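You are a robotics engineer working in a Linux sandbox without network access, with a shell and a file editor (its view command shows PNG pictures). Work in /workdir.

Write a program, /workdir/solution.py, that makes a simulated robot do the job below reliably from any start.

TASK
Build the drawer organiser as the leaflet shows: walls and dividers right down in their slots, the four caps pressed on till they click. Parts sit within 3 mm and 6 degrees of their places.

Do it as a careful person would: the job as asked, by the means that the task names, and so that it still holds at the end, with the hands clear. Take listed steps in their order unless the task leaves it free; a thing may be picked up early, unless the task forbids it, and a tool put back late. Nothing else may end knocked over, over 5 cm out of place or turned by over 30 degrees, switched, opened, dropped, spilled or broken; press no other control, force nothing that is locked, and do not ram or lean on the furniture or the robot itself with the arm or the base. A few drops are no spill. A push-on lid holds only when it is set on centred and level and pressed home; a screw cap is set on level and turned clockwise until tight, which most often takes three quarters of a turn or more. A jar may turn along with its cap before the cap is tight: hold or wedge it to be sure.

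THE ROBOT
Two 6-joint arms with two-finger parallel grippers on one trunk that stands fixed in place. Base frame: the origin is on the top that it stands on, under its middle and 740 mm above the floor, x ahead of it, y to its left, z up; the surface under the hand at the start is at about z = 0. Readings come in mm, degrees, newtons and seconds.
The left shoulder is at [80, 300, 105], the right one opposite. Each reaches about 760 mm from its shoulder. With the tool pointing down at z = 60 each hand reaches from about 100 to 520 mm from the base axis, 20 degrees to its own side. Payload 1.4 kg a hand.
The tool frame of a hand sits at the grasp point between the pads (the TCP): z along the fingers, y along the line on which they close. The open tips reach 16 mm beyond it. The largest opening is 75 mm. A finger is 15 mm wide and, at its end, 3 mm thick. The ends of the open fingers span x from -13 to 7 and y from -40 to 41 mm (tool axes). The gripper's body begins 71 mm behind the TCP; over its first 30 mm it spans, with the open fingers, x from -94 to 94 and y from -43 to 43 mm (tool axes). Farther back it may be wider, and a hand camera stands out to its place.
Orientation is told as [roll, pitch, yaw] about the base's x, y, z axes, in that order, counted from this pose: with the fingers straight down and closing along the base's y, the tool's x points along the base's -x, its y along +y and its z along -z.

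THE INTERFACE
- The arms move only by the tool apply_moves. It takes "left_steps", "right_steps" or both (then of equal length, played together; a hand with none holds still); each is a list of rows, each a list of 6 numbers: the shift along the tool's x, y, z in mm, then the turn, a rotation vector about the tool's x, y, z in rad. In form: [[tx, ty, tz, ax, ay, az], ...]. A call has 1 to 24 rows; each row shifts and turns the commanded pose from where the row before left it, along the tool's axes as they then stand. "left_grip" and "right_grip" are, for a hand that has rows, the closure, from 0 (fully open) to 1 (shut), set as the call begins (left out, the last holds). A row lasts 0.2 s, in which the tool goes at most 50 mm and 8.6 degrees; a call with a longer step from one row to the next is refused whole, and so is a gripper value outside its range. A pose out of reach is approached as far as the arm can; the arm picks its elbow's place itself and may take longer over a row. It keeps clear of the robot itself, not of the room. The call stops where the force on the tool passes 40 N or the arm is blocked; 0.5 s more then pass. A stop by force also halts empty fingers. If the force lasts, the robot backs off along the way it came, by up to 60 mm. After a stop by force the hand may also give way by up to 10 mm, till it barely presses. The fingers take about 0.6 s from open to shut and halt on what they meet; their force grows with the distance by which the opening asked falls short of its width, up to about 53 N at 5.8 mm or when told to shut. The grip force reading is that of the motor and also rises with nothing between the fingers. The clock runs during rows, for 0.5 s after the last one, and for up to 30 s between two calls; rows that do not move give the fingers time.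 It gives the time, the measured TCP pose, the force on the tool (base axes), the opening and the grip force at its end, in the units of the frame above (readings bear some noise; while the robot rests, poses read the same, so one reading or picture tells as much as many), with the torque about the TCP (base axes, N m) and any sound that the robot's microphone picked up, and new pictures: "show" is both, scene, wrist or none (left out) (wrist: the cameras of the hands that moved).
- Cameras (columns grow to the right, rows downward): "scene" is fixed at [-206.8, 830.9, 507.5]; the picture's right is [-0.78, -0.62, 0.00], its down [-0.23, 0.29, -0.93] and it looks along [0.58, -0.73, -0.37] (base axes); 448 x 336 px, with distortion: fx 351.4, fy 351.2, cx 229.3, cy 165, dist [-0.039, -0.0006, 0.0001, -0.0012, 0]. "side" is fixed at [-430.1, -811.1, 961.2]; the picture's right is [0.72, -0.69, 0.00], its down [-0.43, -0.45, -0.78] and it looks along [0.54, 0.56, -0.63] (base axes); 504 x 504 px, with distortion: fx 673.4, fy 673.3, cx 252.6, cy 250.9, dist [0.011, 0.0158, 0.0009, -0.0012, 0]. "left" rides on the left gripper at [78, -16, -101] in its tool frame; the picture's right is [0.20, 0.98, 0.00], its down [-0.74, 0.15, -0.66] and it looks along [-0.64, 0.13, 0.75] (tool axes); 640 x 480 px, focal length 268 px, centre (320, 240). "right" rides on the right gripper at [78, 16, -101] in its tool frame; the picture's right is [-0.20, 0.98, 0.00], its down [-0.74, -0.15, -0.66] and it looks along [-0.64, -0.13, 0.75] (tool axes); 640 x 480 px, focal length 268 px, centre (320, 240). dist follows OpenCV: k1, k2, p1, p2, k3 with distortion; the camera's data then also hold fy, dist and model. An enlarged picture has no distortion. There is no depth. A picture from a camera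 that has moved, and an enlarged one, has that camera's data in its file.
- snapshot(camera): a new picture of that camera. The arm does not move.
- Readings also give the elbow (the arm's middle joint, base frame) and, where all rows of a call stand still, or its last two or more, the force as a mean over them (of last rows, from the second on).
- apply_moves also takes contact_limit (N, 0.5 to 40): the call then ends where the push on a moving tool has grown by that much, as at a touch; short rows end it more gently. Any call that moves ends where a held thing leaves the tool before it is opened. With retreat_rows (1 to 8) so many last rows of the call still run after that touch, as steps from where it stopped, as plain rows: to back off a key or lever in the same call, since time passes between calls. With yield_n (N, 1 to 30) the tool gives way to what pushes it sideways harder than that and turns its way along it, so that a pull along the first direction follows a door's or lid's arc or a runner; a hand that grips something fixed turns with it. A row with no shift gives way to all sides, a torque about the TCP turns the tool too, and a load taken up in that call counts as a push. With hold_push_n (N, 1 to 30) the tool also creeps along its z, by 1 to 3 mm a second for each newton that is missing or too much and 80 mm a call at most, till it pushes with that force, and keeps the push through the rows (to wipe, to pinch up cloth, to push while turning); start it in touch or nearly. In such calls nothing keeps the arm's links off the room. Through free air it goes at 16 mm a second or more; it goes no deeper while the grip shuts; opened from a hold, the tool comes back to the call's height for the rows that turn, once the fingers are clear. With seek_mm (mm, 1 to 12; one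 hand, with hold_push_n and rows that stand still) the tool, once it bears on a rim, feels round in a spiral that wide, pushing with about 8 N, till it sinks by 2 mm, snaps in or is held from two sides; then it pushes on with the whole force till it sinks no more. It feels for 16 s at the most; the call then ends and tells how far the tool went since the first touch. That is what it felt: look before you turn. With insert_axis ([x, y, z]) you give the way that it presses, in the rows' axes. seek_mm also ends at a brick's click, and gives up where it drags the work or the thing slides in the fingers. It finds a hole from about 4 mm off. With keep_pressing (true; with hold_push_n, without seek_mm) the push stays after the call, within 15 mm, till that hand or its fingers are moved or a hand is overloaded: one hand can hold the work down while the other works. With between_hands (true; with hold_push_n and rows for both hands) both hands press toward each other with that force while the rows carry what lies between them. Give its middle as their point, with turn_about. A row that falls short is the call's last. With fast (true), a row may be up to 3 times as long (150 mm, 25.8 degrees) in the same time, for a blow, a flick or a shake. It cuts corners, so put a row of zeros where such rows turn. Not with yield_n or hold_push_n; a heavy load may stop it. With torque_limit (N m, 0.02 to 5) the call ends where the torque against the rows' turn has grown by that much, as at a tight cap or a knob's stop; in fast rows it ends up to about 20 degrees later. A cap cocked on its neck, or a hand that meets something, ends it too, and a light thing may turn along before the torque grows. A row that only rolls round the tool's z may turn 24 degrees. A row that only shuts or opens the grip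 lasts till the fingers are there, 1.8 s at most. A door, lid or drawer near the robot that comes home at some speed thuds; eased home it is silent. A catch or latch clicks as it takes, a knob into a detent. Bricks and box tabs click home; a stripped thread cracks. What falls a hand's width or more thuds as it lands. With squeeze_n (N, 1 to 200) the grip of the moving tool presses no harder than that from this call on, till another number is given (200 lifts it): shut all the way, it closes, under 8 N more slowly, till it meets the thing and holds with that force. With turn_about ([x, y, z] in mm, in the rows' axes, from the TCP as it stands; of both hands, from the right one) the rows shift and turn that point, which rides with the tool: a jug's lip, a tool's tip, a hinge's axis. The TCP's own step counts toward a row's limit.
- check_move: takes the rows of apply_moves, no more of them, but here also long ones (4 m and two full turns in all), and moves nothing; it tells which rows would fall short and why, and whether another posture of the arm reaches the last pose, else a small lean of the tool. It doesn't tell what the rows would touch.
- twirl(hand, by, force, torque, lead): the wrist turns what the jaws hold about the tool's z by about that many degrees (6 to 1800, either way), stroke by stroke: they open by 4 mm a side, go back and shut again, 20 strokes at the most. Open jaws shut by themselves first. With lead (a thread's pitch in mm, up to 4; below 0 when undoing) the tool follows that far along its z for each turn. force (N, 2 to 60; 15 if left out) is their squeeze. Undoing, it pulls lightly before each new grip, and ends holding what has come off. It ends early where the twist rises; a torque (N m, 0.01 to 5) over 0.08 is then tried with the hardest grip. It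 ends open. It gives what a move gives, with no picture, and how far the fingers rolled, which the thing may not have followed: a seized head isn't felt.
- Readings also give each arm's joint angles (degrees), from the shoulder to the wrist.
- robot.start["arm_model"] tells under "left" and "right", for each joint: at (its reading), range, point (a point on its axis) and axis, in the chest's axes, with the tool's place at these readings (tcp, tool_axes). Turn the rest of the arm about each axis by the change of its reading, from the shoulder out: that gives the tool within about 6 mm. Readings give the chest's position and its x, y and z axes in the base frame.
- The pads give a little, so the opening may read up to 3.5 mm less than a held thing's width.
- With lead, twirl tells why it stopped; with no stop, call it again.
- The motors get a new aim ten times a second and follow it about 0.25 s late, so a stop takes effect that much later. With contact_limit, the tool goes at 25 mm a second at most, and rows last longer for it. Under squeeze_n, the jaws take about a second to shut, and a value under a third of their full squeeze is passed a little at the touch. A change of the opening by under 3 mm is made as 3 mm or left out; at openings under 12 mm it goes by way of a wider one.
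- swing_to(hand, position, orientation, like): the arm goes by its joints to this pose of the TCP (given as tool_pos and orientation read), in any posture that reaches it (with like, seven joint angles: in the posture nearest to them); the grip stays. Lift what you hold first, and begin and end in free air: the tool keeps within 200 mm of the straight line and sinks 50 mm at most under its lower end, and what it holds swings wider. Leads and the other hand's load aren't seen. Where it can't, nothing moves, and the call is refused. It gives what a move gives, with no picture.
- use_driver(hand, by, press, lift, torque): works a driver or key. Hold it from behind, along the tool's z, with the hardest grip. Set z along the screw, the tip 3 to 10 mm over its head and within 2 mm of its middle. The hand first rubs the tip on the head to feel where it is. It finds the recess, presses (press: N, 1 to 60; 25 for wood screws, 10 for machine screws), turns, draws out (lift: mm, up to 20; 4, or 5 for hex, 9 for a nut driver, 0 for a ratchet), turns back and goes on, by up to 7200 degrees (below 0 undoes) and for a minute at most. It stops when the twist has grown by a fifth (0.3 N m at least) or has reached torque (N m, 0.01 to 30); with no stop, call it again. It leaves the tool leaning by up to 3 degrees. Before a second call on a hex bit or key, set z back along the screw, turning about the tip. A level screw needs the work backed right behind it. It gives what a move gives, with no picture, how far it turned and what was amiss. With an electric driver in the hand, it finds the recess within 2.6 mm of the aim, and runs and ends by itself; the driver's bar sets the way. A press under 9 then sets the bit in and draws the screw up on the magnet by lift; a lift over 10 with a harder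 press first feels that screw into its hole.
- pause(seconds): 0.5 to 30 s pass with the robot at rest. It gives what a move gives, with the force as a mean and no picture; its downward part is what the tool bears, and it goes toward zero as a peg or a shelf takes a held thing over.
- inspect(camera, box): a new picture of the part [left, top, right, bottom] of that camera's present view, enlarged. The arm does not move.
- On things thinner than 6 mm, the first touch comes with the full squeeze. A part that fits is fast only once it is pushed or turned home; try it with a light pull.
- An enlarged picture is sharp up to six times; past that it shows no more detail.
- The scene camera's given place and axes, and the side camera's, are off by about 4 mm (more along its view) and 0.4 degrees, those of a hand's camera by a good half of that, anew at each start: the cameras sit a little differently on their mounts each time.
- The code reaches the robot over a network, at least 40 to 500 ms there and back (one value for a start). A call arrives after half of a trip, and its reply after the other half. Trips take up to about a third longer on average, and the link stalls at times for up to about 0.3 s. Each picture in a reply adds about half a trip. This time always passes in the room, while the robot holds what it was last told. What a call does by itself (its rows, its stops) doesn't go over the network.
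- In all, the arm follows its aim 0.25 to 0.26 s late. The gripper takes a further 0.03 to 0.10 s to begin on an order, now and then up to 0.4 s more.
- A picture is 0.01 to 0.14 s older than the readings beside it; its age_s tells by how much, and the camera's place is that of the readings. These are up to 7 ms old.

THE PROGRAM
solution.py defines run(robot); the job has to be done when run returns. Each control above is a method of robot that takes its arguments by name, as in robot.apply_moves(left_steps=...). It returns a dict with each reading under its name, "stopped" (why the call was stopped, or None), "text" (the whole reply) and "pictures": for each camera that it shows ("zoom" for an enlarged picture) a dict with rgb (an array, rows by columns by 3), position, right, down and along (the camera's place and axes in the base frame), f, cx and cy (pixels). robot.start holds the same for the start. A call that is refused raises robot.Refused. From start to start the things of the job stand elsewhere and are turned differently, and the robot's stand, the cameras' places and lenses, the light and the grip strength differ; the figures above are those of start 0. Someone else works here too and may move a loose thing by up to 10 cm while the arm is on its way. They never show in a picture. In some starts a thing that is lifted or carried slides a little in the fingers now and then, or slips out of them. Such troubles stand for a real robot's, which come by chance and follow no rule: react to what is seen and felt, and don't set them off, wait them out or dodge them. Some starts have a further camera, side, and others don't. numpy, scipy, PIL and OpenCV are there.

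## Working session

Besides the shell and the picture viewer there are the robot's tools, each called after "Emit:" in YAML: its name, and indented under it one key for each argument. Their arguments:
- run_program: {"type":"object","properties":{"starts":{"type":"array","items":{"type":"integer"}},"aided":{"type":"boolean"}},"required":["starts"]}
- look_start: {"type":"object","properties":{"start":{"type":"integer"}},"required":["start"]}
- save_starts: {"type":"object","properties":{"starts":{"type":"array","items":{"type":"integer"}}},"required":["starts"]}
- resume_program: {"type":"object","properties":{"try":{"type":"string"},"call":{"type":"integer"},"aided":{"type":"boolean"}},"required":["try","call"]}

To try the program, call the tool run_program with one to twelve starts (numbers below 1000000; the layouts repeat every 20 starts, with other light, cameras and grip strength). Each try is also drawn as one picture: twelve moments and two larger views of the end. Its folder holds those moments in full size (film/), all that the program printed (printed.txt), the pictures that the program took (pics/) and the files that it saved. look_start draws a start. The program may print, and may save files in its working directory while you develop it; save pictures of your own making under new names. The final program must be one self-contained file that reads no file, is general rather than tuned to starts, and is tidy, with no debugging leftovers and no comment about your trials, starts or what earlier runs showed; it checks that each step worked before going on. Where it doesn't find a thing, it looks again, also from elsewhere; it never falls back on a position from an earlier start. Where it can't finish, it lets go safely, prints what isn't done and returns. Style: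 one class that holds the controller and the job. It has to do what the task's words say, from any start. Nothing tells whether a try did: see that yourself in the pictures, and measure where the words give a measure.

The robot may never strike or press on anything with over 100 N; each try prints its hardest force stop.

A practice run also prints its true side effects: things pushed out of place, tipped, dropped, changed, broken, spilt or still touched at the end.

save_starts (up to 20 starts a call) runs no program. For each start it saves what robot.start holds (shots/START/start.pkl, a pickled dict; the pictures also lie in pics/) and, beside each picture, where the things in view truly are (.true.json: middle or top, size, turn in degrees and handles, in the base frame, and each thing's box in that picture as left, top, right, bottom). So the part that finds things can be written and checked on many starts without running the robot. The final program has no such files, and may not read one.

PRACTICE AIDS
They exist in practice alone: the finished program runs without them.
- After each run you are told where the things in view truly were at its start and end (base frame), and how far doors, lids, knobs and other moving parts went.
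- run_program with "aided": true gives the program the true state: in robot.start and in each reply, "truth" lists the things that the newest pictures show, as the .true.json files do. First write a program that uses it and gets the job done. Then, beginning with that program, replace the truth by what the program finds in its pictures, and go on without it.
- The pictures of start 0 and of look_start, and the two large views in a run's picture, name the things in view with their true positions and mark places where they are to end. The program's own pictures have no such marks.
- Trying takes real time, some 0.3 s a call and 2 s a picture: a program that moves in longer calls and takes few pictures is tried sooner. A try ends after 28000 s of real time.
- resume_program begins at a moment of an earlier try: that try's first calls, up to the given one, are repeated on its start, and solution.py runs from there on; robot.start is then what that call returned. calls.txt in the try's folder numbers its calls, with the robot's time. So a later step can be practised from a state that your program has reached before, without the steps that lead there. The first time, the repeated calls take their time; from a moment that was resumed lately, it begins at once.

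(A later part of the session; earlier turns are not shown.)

```bash
cd /workdir; ls; ls dev dev/src; wc -l dev/src/*
```

```text
__pycache__
dev
pics
runs
shots
solution.py
start0
dev:
base0.py
build.sh
cal1.pkl
cal1.py
cal2.py
cal3.pkl
cal3.py
cal4.py
ck.py
d4.py
d5.py
dbg.py
devkit.py
drops.py
ed.py
ex1.py
ex1run.py
ex2run.py
ex3.py
ex4.py
ex5.py
final_039.py
ins.py
kin.py
lagf.py
last.py
lint.py
m.png
m2.png
main.py
mkres.sh
mock.py
mockall.sh
mon.sh
mont.py
off.py
pk.py
plot.py
res.py
src
src_036
src_037
src_038
strip.py
summ.py
sy.py
t.py
t2.py
t3.py
top.py
vis.py

dev/src:
a_geometry.py
b_shapes.py
c_vision.py
c_z_find.py
d_grasps.py
e_state.py
f_motion.py
g_look.py
h_plan.py
i_insert.py
j_job.py
   157 dev/src/a_geometry.py
   194 dev/src/b_shapes.py
   243 dev/src/c_vision.py
   234 dev/src/c_z_find.py
   173 dev/src/d_grasps.py
   162 dev/src/e_state.py
   174 dev/src/f_motion.py
   337 dev/src/g_look.py
   135 dev/src/h_plan.py
    67 dev/src/i_insert.py
   543 dev/src/j_job.py
  2419 total
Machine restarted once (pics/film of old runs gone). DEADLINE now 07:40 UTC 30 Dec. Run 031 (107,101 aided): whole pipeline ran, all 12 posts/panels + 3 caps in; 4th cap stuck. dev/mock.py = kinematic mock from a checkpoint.
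Run 032: 'blocked' stop at ~12deg joint lag (=30-33 N at far reach); hold_push gives 12 N sideways (avoid). Fast ramp overshoots the block. Cap in-hand fit on goldness alone gives false 15deg slides (pale top face) -> add creases + real image; use OTHER hand as witness camera. Real time ~1.6 s/call.
Run 034 (resume 031_start101@458): witness + creased cap model -> 4 caps first try. Resume replay is SLOW (20 min for 458 calls) - prefer fresh runs. dev/sy.py RUN [from to] [-v] = condensed say.txt; mkres.sh RUN CK builds a resume.
Replaced drag by nudge (side push with shut tips); dev/top.py CK = top view of a checkpoint's world.
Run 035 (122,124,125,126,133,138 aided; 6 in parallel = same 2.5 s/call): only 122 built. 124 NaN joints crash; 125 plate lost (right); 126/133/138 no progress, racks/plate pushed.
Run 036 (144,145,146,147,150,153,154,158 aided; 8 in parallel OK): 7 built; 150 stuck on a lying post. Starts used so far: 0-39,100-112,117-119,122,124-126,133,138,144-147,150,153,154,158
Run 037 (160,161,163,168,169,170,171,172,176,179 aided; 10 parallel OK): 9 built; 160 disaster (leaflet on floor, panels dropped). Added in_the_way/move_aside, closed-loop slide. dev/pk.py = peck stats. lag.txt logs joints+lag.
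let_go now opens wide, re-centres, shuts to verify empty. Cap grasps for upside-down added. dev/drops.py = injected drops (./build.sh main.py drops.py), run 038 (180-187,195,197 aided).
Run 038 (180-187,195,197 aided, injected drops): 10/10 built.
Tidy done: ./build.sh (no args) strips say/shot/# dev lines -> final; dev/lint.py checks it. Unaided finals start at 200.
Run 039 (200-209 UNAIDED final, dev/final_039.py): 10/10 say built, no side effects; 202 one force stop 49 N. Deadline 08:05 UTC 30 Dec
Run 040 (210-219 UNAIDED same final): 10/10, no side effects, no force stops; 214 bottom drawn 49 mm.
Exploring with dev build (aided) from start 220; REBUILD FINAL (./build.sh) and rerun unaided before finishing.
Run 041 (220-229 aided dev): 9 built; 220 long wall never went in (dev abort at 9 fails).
```

```bash
cd /workdir/dev; cat src/a_geometry.py src/e_state.py src/f_motion.py
```

```text
"""Builds the drawer organiser with two soft arms and their hand cameras.

The hand cameras find every part by matching its edges, and views of the bottom calibrate the arms
throughout. Each part is then picked up, regripped if need be, and put in, in the leaflet's order:
posts, walls, long divider, cross dividers, caps. Grips, seats and clicks are checked as it goes.

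Lengths are in mm and poses are 4 x 4 matrices; joint angles are in degrees, twists in radians.
The world frame is the base frame with the table top at z = 0.
"""
from itertools import product
from types import SimpleNamespace as Record

import cv2
import numpy as np
from scipy.linalg import block_diag
from scipy.spatial.transform import Rotation

RAD = np.pi / 180
EYE = np.eye(4)


# ---------------------------------------------------------------------------------------------
# Poses (all of these also take stacks)

def pose(rotation=np.eye(3), position=(0, 0, 0)):
    rotation, position = np.asarray(rotation), np.asarray(position)
    out = np.zeros(np.broadcast_shapes(rotation.shape[:-2], position.shape[:-1]) + (4, 4))
    out[..., :3, :3], out[..., :3, 3], out[..., 3, 3] = rotation, position, 1
    return out


def shift(x=0, y=0, z=0):
    return pose(position=np.stack(np.broadcast_arrays(x, y, z), -1))


def turn(axis, degrees):
    angle = np.radians(degrees)
    i, j = {"x": (1, 2), "y": (2, 0), "z": (0, 1)}[axis]
    out = np.tile(EYE, np.shape(angle) + (1, 1))
    out[..., i, i] = out[..., j, j] = np.cos(angle)
    out[..., j, i], out[..., i, j] = np.sin(angle), -np.sin(angle)
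    return out


def inverse(T):
    back = np.swapaxes(T[..., :3, :3], -1, -2)
    return pose(back, -(back @ T[..., :3, 3:])[..., 0])


def carry(T, points):
    return points @ np.swapaxes(T[..., :3, :3], -1, -2) + T[..., None, :3, 3]


def twist(step, centre=np.zeros(3)):
    """The motion that turns by step[3:] about centre and shifts it by step[:3]."""
    step = np.asarray(step, float)
    rotation = Rotation.from_rotvec(step[..., 3:]).as_matrix()
    return pose(rotation, centre + step[..., :3] - (rotation @ centre[..., None])[..., 0])


def untwist(T, centre=np.zeros(3)):
    return np.concatenate([T[..., :3, :3] @ centre + T[..., :3, 3] - centre,
                           Rotation.from_matrix(T[..., :3, :3]).as_rotvec()], -1)


def screws(frame, centre):
    """Columns: the twists about centre for 1 mm along and 1 degree about each axis of frame."""
    axes = frame[:3, :3]
    return np.block([[axes, np.cross(axes.T, centre - frame[:3, 3]).T * RAD],
                     [0 * axes, axes * RAD]])


def angle_between(A, B):
    cosine = ((A[..., :3, :3] * B[..., :3, :3]).sum((-1, -2)) - 1) / 2
    return np.degrees(np.arccos(np.clip(cosine, -1, 1)))


def norm(vectors):
    return np.sqrt((vectors * vectors).sum(-1))


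# ---------------------------------------------------------------------------------------------
# The arm

SIDE = {"left": 1, "right": -1}
OTHER = {"left": "right", "right": "left"}
DOWN = turn("y", 180)
UPPER_ARM, FOREARM, WRIST, ELBOW_BEND = 264.0, 252.3, 74.0, 13.76
TCP = np.array([44.0, 0, 166.3])
JOINT_AXES = [2, 1, 1, 1, 0, 2]
JOINT_LOW = np.array([-140, -88, 22, -88, -88, -118])
JOINT_HIGH = np.array([140, 118, 175, 88, 88, 118])
STIFFNESS = np.array([80, 80, 80, 10, 10, 10]) * RAD  # N m per degree
FRICTION = .2  # degrees by which a joint trails its command

# One arm's calibration: joint offsets, sag under the hand's weight, backlash, a local rest
# that fades as the joints travel, the camera's mount, and the arm's foot.
OFFSET, SAG, PLAY, LOCAL, MOUNT, FOOT = (slice(i, i + 6) for i in range(0, 36, 6))
ARM_DOUBT = np.array([1.2, .6, .8, 2.5, 2, 3, .01, .5, .4, 1.5, 2.2, .3,
                      .1, .03, .03, .04, .04, .08, .04, .04, .05, .08, .08, .08,
                      1.5, 1.5, 4, .25, .25, .25, 4, 4, 5, .7, .9, .01])
CAMERA = {hand: pose(Rotation.from_matrix([[.2029 * s, -.7386, -.6429], [.9792, .153 * s, .1332 * s],
                                           [0, -.6566, .7543]]).as_matrix(), (78, -16 * s, -101))
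          for hand, s in SIDE.items()}


def links(hand, joints):
    """The frames of the six joints and of the tool."""
    a, b, c, d, e, f = np.moveaxis(np.asarray(joints, float), -1, 0)
    frames = [shift(60, 300 * SIDE[hand], 105) @ turn("z", a)]
    for step in (shift(20) @ turn("y", b), shift(z=UPPER_ARM) @ turn("y", c - ELBOW_BEND),
                 shift(z=FOREARM) @ turn("y", d + ELBOW_BEND - 180),
                 shift(z=-WRIST) @ turn("x", e), turn("z", f), DOWN @ shift(*TCP)):
        frames.append(frames[-1] @ step)
    return frames


def solve_joints(hand, tool):
    """The joint angles that put the tool there; beyond the arm's length, the elbow is straight."""
    wrist = tool[..., :3, 3] - tool[..., :3, :3] @ TCP - [60, 300 * SIDE[hand], 105]
    swing = np.arctan2(wrist[..., 1], wrist[..., 0])
    rest = turn("z", -swing / RAD) @ tool @ DOWN
    pitch = np.arctan2(rest[..., 0, 2], rest[..., 2, 2])
    lean = np.arcsin(np.clip(-rest[..., 1, 2], -1, 1))
    roll = np.arctan2(rest[..., 1, 0], rest[..., 1, 1])
    out = norm(wrist[..., :2]) - 20 + WRIST * np.sin(pitch)
    up = wrist[..., 2] + WRIST * np.cos(pitch)
    cosine = (out ** 2 + up ** 2 - UPPER_ARM ** 2 - FOREARM ** 2) / (2 * UPPER_ARM * FOREARM)
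    elbow = np.arccos(np.clip(cosine, -1, 1))
    shoulder = np.arctan2(out, up) - np.arctan2(FOREARM * np.sin(elbow),
                                                UPPER_ARM + FOREARM * np.cos(elbow))
    joints = np.stack([swing, shoulder, elbow, pitch + np.pi - shoulder - elbow, lean, roll], -1)
    return joints / RAD + [0, 0, ELBOW_BEND, -ELBOW_BEND, 0, 0]


def joint_room(joints):
    return np.minimum(joints - JOINT_LOW, JOINT_HIGH - joints).min(-1)


def jacobian(frames, centre):
    """Columns: the twists about centre for one degree of each joint."""
    return np.array([screws(frame, centre)[:, 3 + axis]
                     for frame, axis in zip(frames, JOINT_AXES)]).T


def weight_levers(hand, joints):
    """How far the hand's weight acts from each joint's axis, in metres."""
    frames = links(hand, joints)
    weight = (frames[-1] @ [-40, 0, -110, 1])[..., :3]
    return np.stack([np.cross(frame[..., :3, axis], frame[..., :3, 3] - weight)[..., 2]
                     for frame, axis in zip(frames, JOINT_AXES)], -1) / 1000


def tool_reading(reply, hand):
    rotation = Rotation.from_euler("xyz", reply[hand + "_orientation"], degrees=True)
    return pose(rotation.as_matrix(), reply[hand + "_tool_pos"]) @ DOWN



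def make_part(kind, T, state="loose"):
    """state is loose, held, placed or lost; hold is the part's pose in the tool's frame, and
    place that in the bottom's."""
    return Record(kind=kind, shape=SHAPES[kind], pose=T, state=state, hold=None, place=None,
                  sure=True, checked=False, sought=False, clicked=False, failures=0, pushes=0)


class Builder:
    """Keeps track of the arms and the parts, and does the job."""

    def __init__(self, robot):
        self.robot = robot
        self.random = np.random.default_rng(0)
        self.arms = {}
        for index, hand in enumerate(SIDE):
            reading = tool_reading(robot.start, hand)
            self.arms[hand] = Record(command=reading, joints=solve_joints(hand, reading), play=np.zeros(6),
                                     opening=robot.start[hand + "_grip_width"], tint=None, part=None,
                                     slots=np.arange(36) + 36 * index)
        # The filter's state: both arms' calibrations, then the bottom's x, y and yaw.
        self.state = np.zeros(75)
        self.doubt = np.diag(np.r_[ARM_DOUBT, ARM_DOUBT, 0, 0, 0] ** 2)
        self.parts = []
        self.racks = []
        self.fixtures = []
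        self.assembly = SHAPES["bottom"]
        self.aim = None
        self.shaken = False
        self.snaps = 0

    # -----------------------------------------------------------------------------------------
    # Where the hands truly are

    def joint_errors(self, hand, joints):
        arm = self.arms[hand]
        state = self.state[arm.slots]
        return (state[OFFSET] + state[SAG] * weight_levers(hand, joints) + state[PLAY] * arm.play
                + state[LOCAL])

    def foot(self, hand):
        state = self.state[self.arms[hand].slots][FOOT]
        return twist(state * [1, 1, 1, RAD, RAD, RAD], np.array([60, 300 * SIDE[hand], 0]))

    def frames(self, hand, joints=None):
        joints = self.arms[hand].joints if joints is None else joints
        foot = self.foot(hand)
        return [foot @ frame for frame in links(hand, joints + self.joint_errors(hand, joints))]

    def tool(self, hand, joints=None):
        return self.frames(hand, joints)[-1]

    def mount(self, hand):
        return CAMERA[hand] @ twist(self.state[self.arms[hand].slots][MOUNT] * [1, 1, 1, RAD, RAD, RAD])

    def joints_for(self, hand, tool):
        """The joint readings at which the tool truly has this pose."""
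        joints = solve_joints(hand, inverse(self.foot(hand)) @ tool)
        return joints - self.joint_errors(hand, joints)

    def bottom(self):
        x, y, yaw = self.state[-3:]
        return shift(x, y) @ turn("z", yaw)

    def note_joints(self, hand, joints):
        """Follows the backlash, and lets the local part of the calibration fade with travel."""
        arm = self.arms[hand]
        travel, arm.joints = joints - arm.joints, joints
        arm.play = np.clip(arm.play + travel / .1, -1, 1)
        slots, fade = arm.slots[LOCAL], np.exp(-np.abs(travel) / 8)
        self.state[slots] *= fade
        self.doubt[slots] *= fade[:, None]
        self.doubt[:, slots] *= fade
        self.doubt[slots, slots] += (1 - fade ** 2) * ARM_DOUBT[LOCAL] ** 2

    def unsettle(self, distance, degrees):
        """Allows for the bottom having been moved."""
        self.doubt[-3:, -3:] += np.diag([distance, distance, degrees]) ** 2

    def sensitivity(self, hand):
        """How the bottom seems to twist about its middle, seen from this hand, per unit of state."""
        arm, frames = self.arms[hand], self.frames(hand)
        middle = middle_of(self.assembly, self.bottom())
        joints = jacobian(frames, middle)
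        out = np.zeros((6, len(self.state)))
        out[:, arm.slots] = -np.hstack([
            joints, joints * weight_levers(hand, arm.joints), joints * arm.play, joints,
            screws(frames[-1] @ self.mount(hand), middle), screws(shift(60, 300 * SIDE[hand]), middle)])
        out[:, -3:] = screws(shift(*self.state[-3:-1]), middle)[:, [0, 1, 5]]
        return out, middle

    def calibrate(self, views):
        """Updates the filter from views of the assembly, all taken where one hand now stands;
        returns whether it shows in them."""
        hand = views[0].hand
        slope, middle = self.sensitivity(hand)
        floor = doubts(.1, .1, .1, .02, .02, .02) ** 2
        spread = np.linalg.cholesky(slope @ self.doubt @ slope.T + floor)
        start, size = self.bottom(), norm(norm(spread[:3])) + 150 * norm(norm(spread[3:]))
        if size > 4:
            trials = twist(self.random.normal(size=(3000, 6)) @ spread.T, middle) @ start
            start = climb(lambda poses, slack: support(views, self.assembly, poses, slack),
                          trials, self.assembly.middle, spread / 2, size / 5, brood=100, rounds=8)[0][0]
        fit = max((refine(views, self.assembly, start, spread, self.in_hands(), reaches)
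                   for reaches in ((6, 4, 3, 2, 2), (14, 10, 7, 5, 3, 2, 2))), key=lambda fit: fit.quality)
        say("calibrate", hand, float(fit.quality), fit.count)
        if fit.count < 25 or fit.quality < .4:
            return False
        seen = inverse(views[0].pose) @ fit.pose
        weight = np.linalg.solve(np.eye(6) + fit.information @ floor, fit.information)
        before, mounts = self.state.copy(), {hand: self.mount(hand) for hand in SIDE}
        for _ in range(3):
            slope, middle = self.sensitivity(hand)
            miss = untwist(self.tool(hand) @ self.mount(hand) @ seen @ inverse(self.bottom()), middle)
            gain = self.doubt @ slope.T @ np.linalg.solve(
                np.eye(6) + weight @ slope @ self.doubt @ slope.T, weight)
            self.state = before + gain @ (miss + slope @ (self.state - before))
        self.doubt = self.doubt - gain @ slope @ self.doubt
        self.doubt = (self.doubt + self.doubt.T) / 2
        for view in views:
            view.pose = self.camera(hand)
        for hand, arm in self.arms.items():
            if arm.part:
                arm.part.hold = self.mount(hand) @ inverse(mounts[hand]) @ arm.part.hold
        return True

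    def in_hands(self):
        return [(arm.part.shape, self.tool(hand) @ arm.part.hold)
                for hand, arm in self.arms.items() if arm.part]

    def spot_bottom(self, view):
        """A rough pose of the bottom from its colour, or None."""
        colours = chroma(view)
        ground = on_level(view, np.dstack(np.meshgrid(range(640), range(480))), 12)
        area = (view.free > 0) & (np.abs(ground[..., :2] - [380, -50]) < [280, 380]).all(-1)
        wood = np.percentile(colours[area], 40, axis=0)
        colours -= wood
        mask = np.uint8(area & (colours[..., 1] > .25) & (np.abs(colours[..., 0] + .15) < .4))
        count, labels, stats, _ = cv2.connectedComponentsWithStats(
            cv2.morphologyEx(mask, cv2.MORPH_OPEN, np.ones((9, 9))))
        if count < 2 or stats[1:, 4].max() < 6000:
            return None
        mask = labels == 1 + stats[1:, 4].argmax()
        layer = soften(view, mask, 4)
        rim = SHAPES["bottom"].points[:240:3] * [1, 1, 0] + [0, 0, 12]
        x, y = (ground[mask][:, :2].mean(0) + self.random.normal(size=(3000, 2)) * 40).T
        poses, scores = climb(
            lambda poses, _: cover([view], [layer], rim * [.9, .87, 1], poses)
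            - cover([view], [layer], rim * [1.1, 1.13, 1], poses),
            shift(x, y) @ turn("z", self.random.uniform(-90, 90, 3000)),
            np.zeros(3), doubts(15, 15, 0, 0, 0, 6), 0)
        return poses[0] if scores[0] > .45 else None

    def place_bottom(self, hand, T):
        """Starts the bottom's pose afresh from where this hand sees it."""
        self.state[-3:] = T[0, 3], T[1, 3], np.degrees(np.arctan2(T[1, 0], T[0, 0]))
        slope = self.sensitivity(hand)[0][[0, 1, 5]]
        follow = np.eye(len(self.state))
        follow[-3:] = np.c_[-np.linalg.solve(slope[:, -3:], slope[:, :-3]), np.zeros((3, 3))]
        self.doubt = follow @ self.doubt @ follow.T
        self.unsettle(5, 2)

    # -----------------------------------------------------------------------------------------
    # Moving

    def send(self, hand, commands=(), still=0, opening=None, **options):
        """Plays commanded poses, then some still rows; returns whether all of it ran."""
        arm = self.arms[hand]
        path = [arm.command]
        for goal in commands:
            start, step = path[-1], untwist(inverse(path[-1]) @ goal)
            count = int(max(norm(step[:3]) / 45, norm(step[3:]) / .14)) + 1
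            path.extend(start @ twist(np.outer(np.arange(1, count + 1) / count, step)))
        path = np.array(path + path[-1:] * still)
        rows = untwist(inverse(path[:-1]) @ path[1:])
        if opening is not None:
            options[hand + "_grip"] = float(np.clip(1 - opening / 75, 0, 1))
        for first in range(0, len(rows), 24):
            reply = self.robot.apply_moves(**{hand + "_steps": rows[first:first + 24].tolist()}, **options)
            self.take_readings(reply)
            if reply["stopped"] or "out of reach" in reply["text"]:
                arm.command = tool_reading(reply, hand)
                return False
        arm.command = path[-1]
        return True

    def take_readings(self, reply):
        self.reply = reply  # dev
        self.snaps += "snap" in reply["text"]
        for hand, arm in self.arms.items():
            self.note_joints(hand, solve_joints(hand, tool_reading(reply, hand)))
            arm.opening = reply[hand + "_grip_width"]

    def send_joints(self, hand, joints, **options):
        return self.send(hand, links(hand, np.clip(joints, JOINT_LOW, JOINT_HIGH))[-1], **options)

    def line(self, hand, goal, pace=15, **options):
        """Moves the tool straight to goal, by pace mm a row."""
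        start = self.tool(hand)
        step = untwist(inverse(start) @ goal)
        count = int(max(norm(step[:3]), 200 * norm(step[3:])) / pace) + 1
        joints = self.joints_for(hand, start @ twist(np.outer(np.arange(1, count + 1) / count, step)))
        joints += FRICTION * np.tanh((joints - self.arms[hand].joints) / .3)
        reached = np.cumprod(joint_room(joints) > min(-3, joint_room(self.arms[hand].joints) - 3)) > 0
        return reached[0] and self.send_joints(hand, joints[reached], **options) and reached[-1]

    def miss(self, hand, goal, points):
        """How far points, given in the tool's frame, are from where the pose goal puts them."""
        return carry(self.tool(hand), points) - carry(goal, points)

    def settle(self, hand, goal, points, sideways=.5, upright=1.5, tries=5):
        """Works against the joints' friction until the points are near enough to their aims."""
        arm = self.arms[hand]
        for _ in range(tries):
            miss = self.miss(hand, goal, points)
            if norm(miss[:, :2]).max() < sideways and np.abs(miss[:, 2]).max() < upright:
                return True
            aim = self.joints_for(hand, goal)
            lead = np.clip(solve_joints(hand, arm.command) - arm.joints, -.8, .8)
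            way = np.sign(aim - arm.joints) * (np.abs(aim - arm.joints) > .12)
            lead += way * np.maximum(0, FRICTION / 2 - way * lead)
            if not self.send_joints(hand, [aim + lead]):
                break
        return False

    def room(self, *without, bottom=True, built=False):
        """Everything on the table but these parts; if built, with the organiser at its full size."""
        organiser = [(SITE if built else self.assembly, self.bottom())] if bottom else []
        loose = [(part.shape, part.pose) for part in self.parts
                 if part.state == "loose" and not any(part is other for other in without)]
        return make_room([*organiser, (ROBOT, EYE), *self.racks, *self.fixtures, *loose])

    def bulk(self, hand, opening):
        """Spheres round the hand and what it holds."""
        spheres, part = hand_spheres(hand, opening), self.arms[hand].part
        if part:
            points = carry(part.hold, part.shape.points[::2])
            spheres = np.vstack([spheres, np.c_[points, np.ones(len(points))]])
        return spheres

    def body(self, hand, bare=False):
        """Spheres round this arm's links and hand as they stand and, unless bare, what it holds."""
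        frames = self.frames(hand)
        corners = np.array([frame[:3, 3] for frame in frames[1:5]])
        bones = np.linspace(corners[:-1], corners[1:], 7).reshape(-1, 3)
        spheres = (hand_spheres if bare else self.bulk)(hand, self.arms[hand].opening)
        return np.vstack([np.c_[bones, np.full(len(bones), 42)],
                          np.c_[carry(frames[-1], spheres[:, :3]), spheres[:, 3]]])

    def route(self, hand, goal, opening):
        """A path of joint angles to goal that keeps clear of everything known, or None."""
        start, room, other = self.arms[hand].joints, self.room(), self.body(OTHER[hand])
        spheres = self.bulk(hand, max(opening, self.arms[hand].opening))
        errors, foot = self.joint_errors(hand, goal), self.foot(hand)
        wrist = np.array([(0, 0, z, 45) for z in (0, 40, 80)])
        forearm = np.array([(0, 0, z, 42) for z in np.linspace(0, FOREARM, 7)])

        def gaps(joints):
            frames = links(hand, joints + errors)
            tools = foot @ frames[-1]
            return (tools, (carry(tools, spheres[:, :3])[..., 2] - spheres[:, 3]).min(1),
                    np.min([clearance(room, tools, spheres, enough=20),
                            clearance(room, foot @ frames[4], wrist, enough=20),
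                            sphere_gaps(other, tools, spheres),
                            sphere_gaps(other, foot @ frames[2], forearm)], 0))

        def path_through(corners):
            path = []
            for a, b in zip(corners, corners[1:]):
                count = int(np.abs((b - a) * [1.6, 1.6, 1.3, 1, 1, .7]).max() / 1.5) + 1
                path.extend(a + np.outer(np.arange(1, count + 1) / count, b - a))

        ends, end_heights, end_gaps = gaps(np.array([start, goal]))
        raise_by = np.array([0, -1, 0, 0, 0, 0])
        plans = [[start + a * raise_by, goal + b * raise_by]
                 for a, b in sorted(product((0, 7, 15, 26), repeat=2), key=sum)]
        for _ in range(150):
            a, b = (end + self.random.uniform(4, 24) * raise_by
                    + self.random.normal(size=6) * [2, 3, 5, 5, 3, 3] for end in (start, goal))
            between = (a + b) / 2 + self.random.normal(size=6) * [12, 8, 12, 12, 12, 25] + 8 * raise_by
            plans.append(list(np.clip([a, between, b], JOINT_LOW + 3, JOINT_HIGH - 3)))
        for floor, plan in product((CLUTTER + 18, 0), plans):
            path = path_through([start, *plan, goal])
            for stride in (6, 1):
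                tools, height, gap = gaps(path[::stride])
                away = norm(tools[:, None, :3, 3] - ends[:, :3, 3]) + 2 * angle_between(tools[:, None], ends)
                beyond = np.maximum(away - 60, 0)
                if ((gap < np.minimum(16, (end_gaps - 1.5 + .2 * beyond).min(1))).any()
                        or (height < np.minimum(floor, (end_heights - 2 + .4 * beyond).min(1))).any()):
                    break
            else:
                return path
        return None

    def travel(self, hand, goal, opening=None):
        """Goes to these joint angles by a free path; the other arm makes way if it is empty."""
        arm = self.arms[hand]
        if np.abs(goal - REST * MIRROR[hand]).max() > 1 and not self.arms[OTHER[hand]].part:
            self.rest(OTHER[hand])
        path = self.route(hand, goal, opening or arm.opening) if joint_room(goal) > -1 else None
        if path is None:
            return False
        marks = [0]
        for index in range(len(path)):
            ramp = min(len(marks), 1 + (len(path) - index) // 3, 5)
            if index - marks[-1] >= ramp or index == len(path) - 1:
                marks.append(index)
        # Fingers that still reach round something don't move until they are away from it.
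        late = opening is not None and any(
            clearance(self.room(), self.tool(hand)[None], hand_spheres(hand, width))[0] < 6
            for width in (opening, arm.opening))
        if not self.send_joints(hand, path[marks[1:]], still=1, opening=None if late else opening):
            return False
        if late:
            self.send(hand, still=3, opening=opening)
        # What the joints miss by beyond their friction is an error in the reckoned command.
        arm.command = links(hand, arm.joints - .85 * np.clip(arm.joints - goal, -.7, .7))[-1]
        return True

    def rest(self, hand):
        if np.abs(self.arms[hand].joints - REST * MIRROR[hand]).max() > 3:
            self.travel(hand, REST * MIRROR[hand])

    def press(self, hand, stages, point, **options):
        """Goes through stages of (pose, force, rows), leaning on the soft joints so as to push
        down with each force at point, which is given in the tool's frame."""
        path = [solve_joints(hand, self.arms[hand].command)]
        for goal, force, rows in stages:
            aim = self.joints_for(hand, goal)
            aim += FRICTION * np.tanh((aim - self.arms[hand].joints) / .3)
            levers = jacobian(self.frames(hand, aim), carry(goal, point[None])[0])[:3] / RAD / 1000
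            step = aim + levers[2] * -force / STIFFNESS - path[-1]
            path.extend(path[-1] + np.outer(np.arange(1, rows + 1) / rows, step))
        return self.send_joints(hand, path[1:], **options)
```

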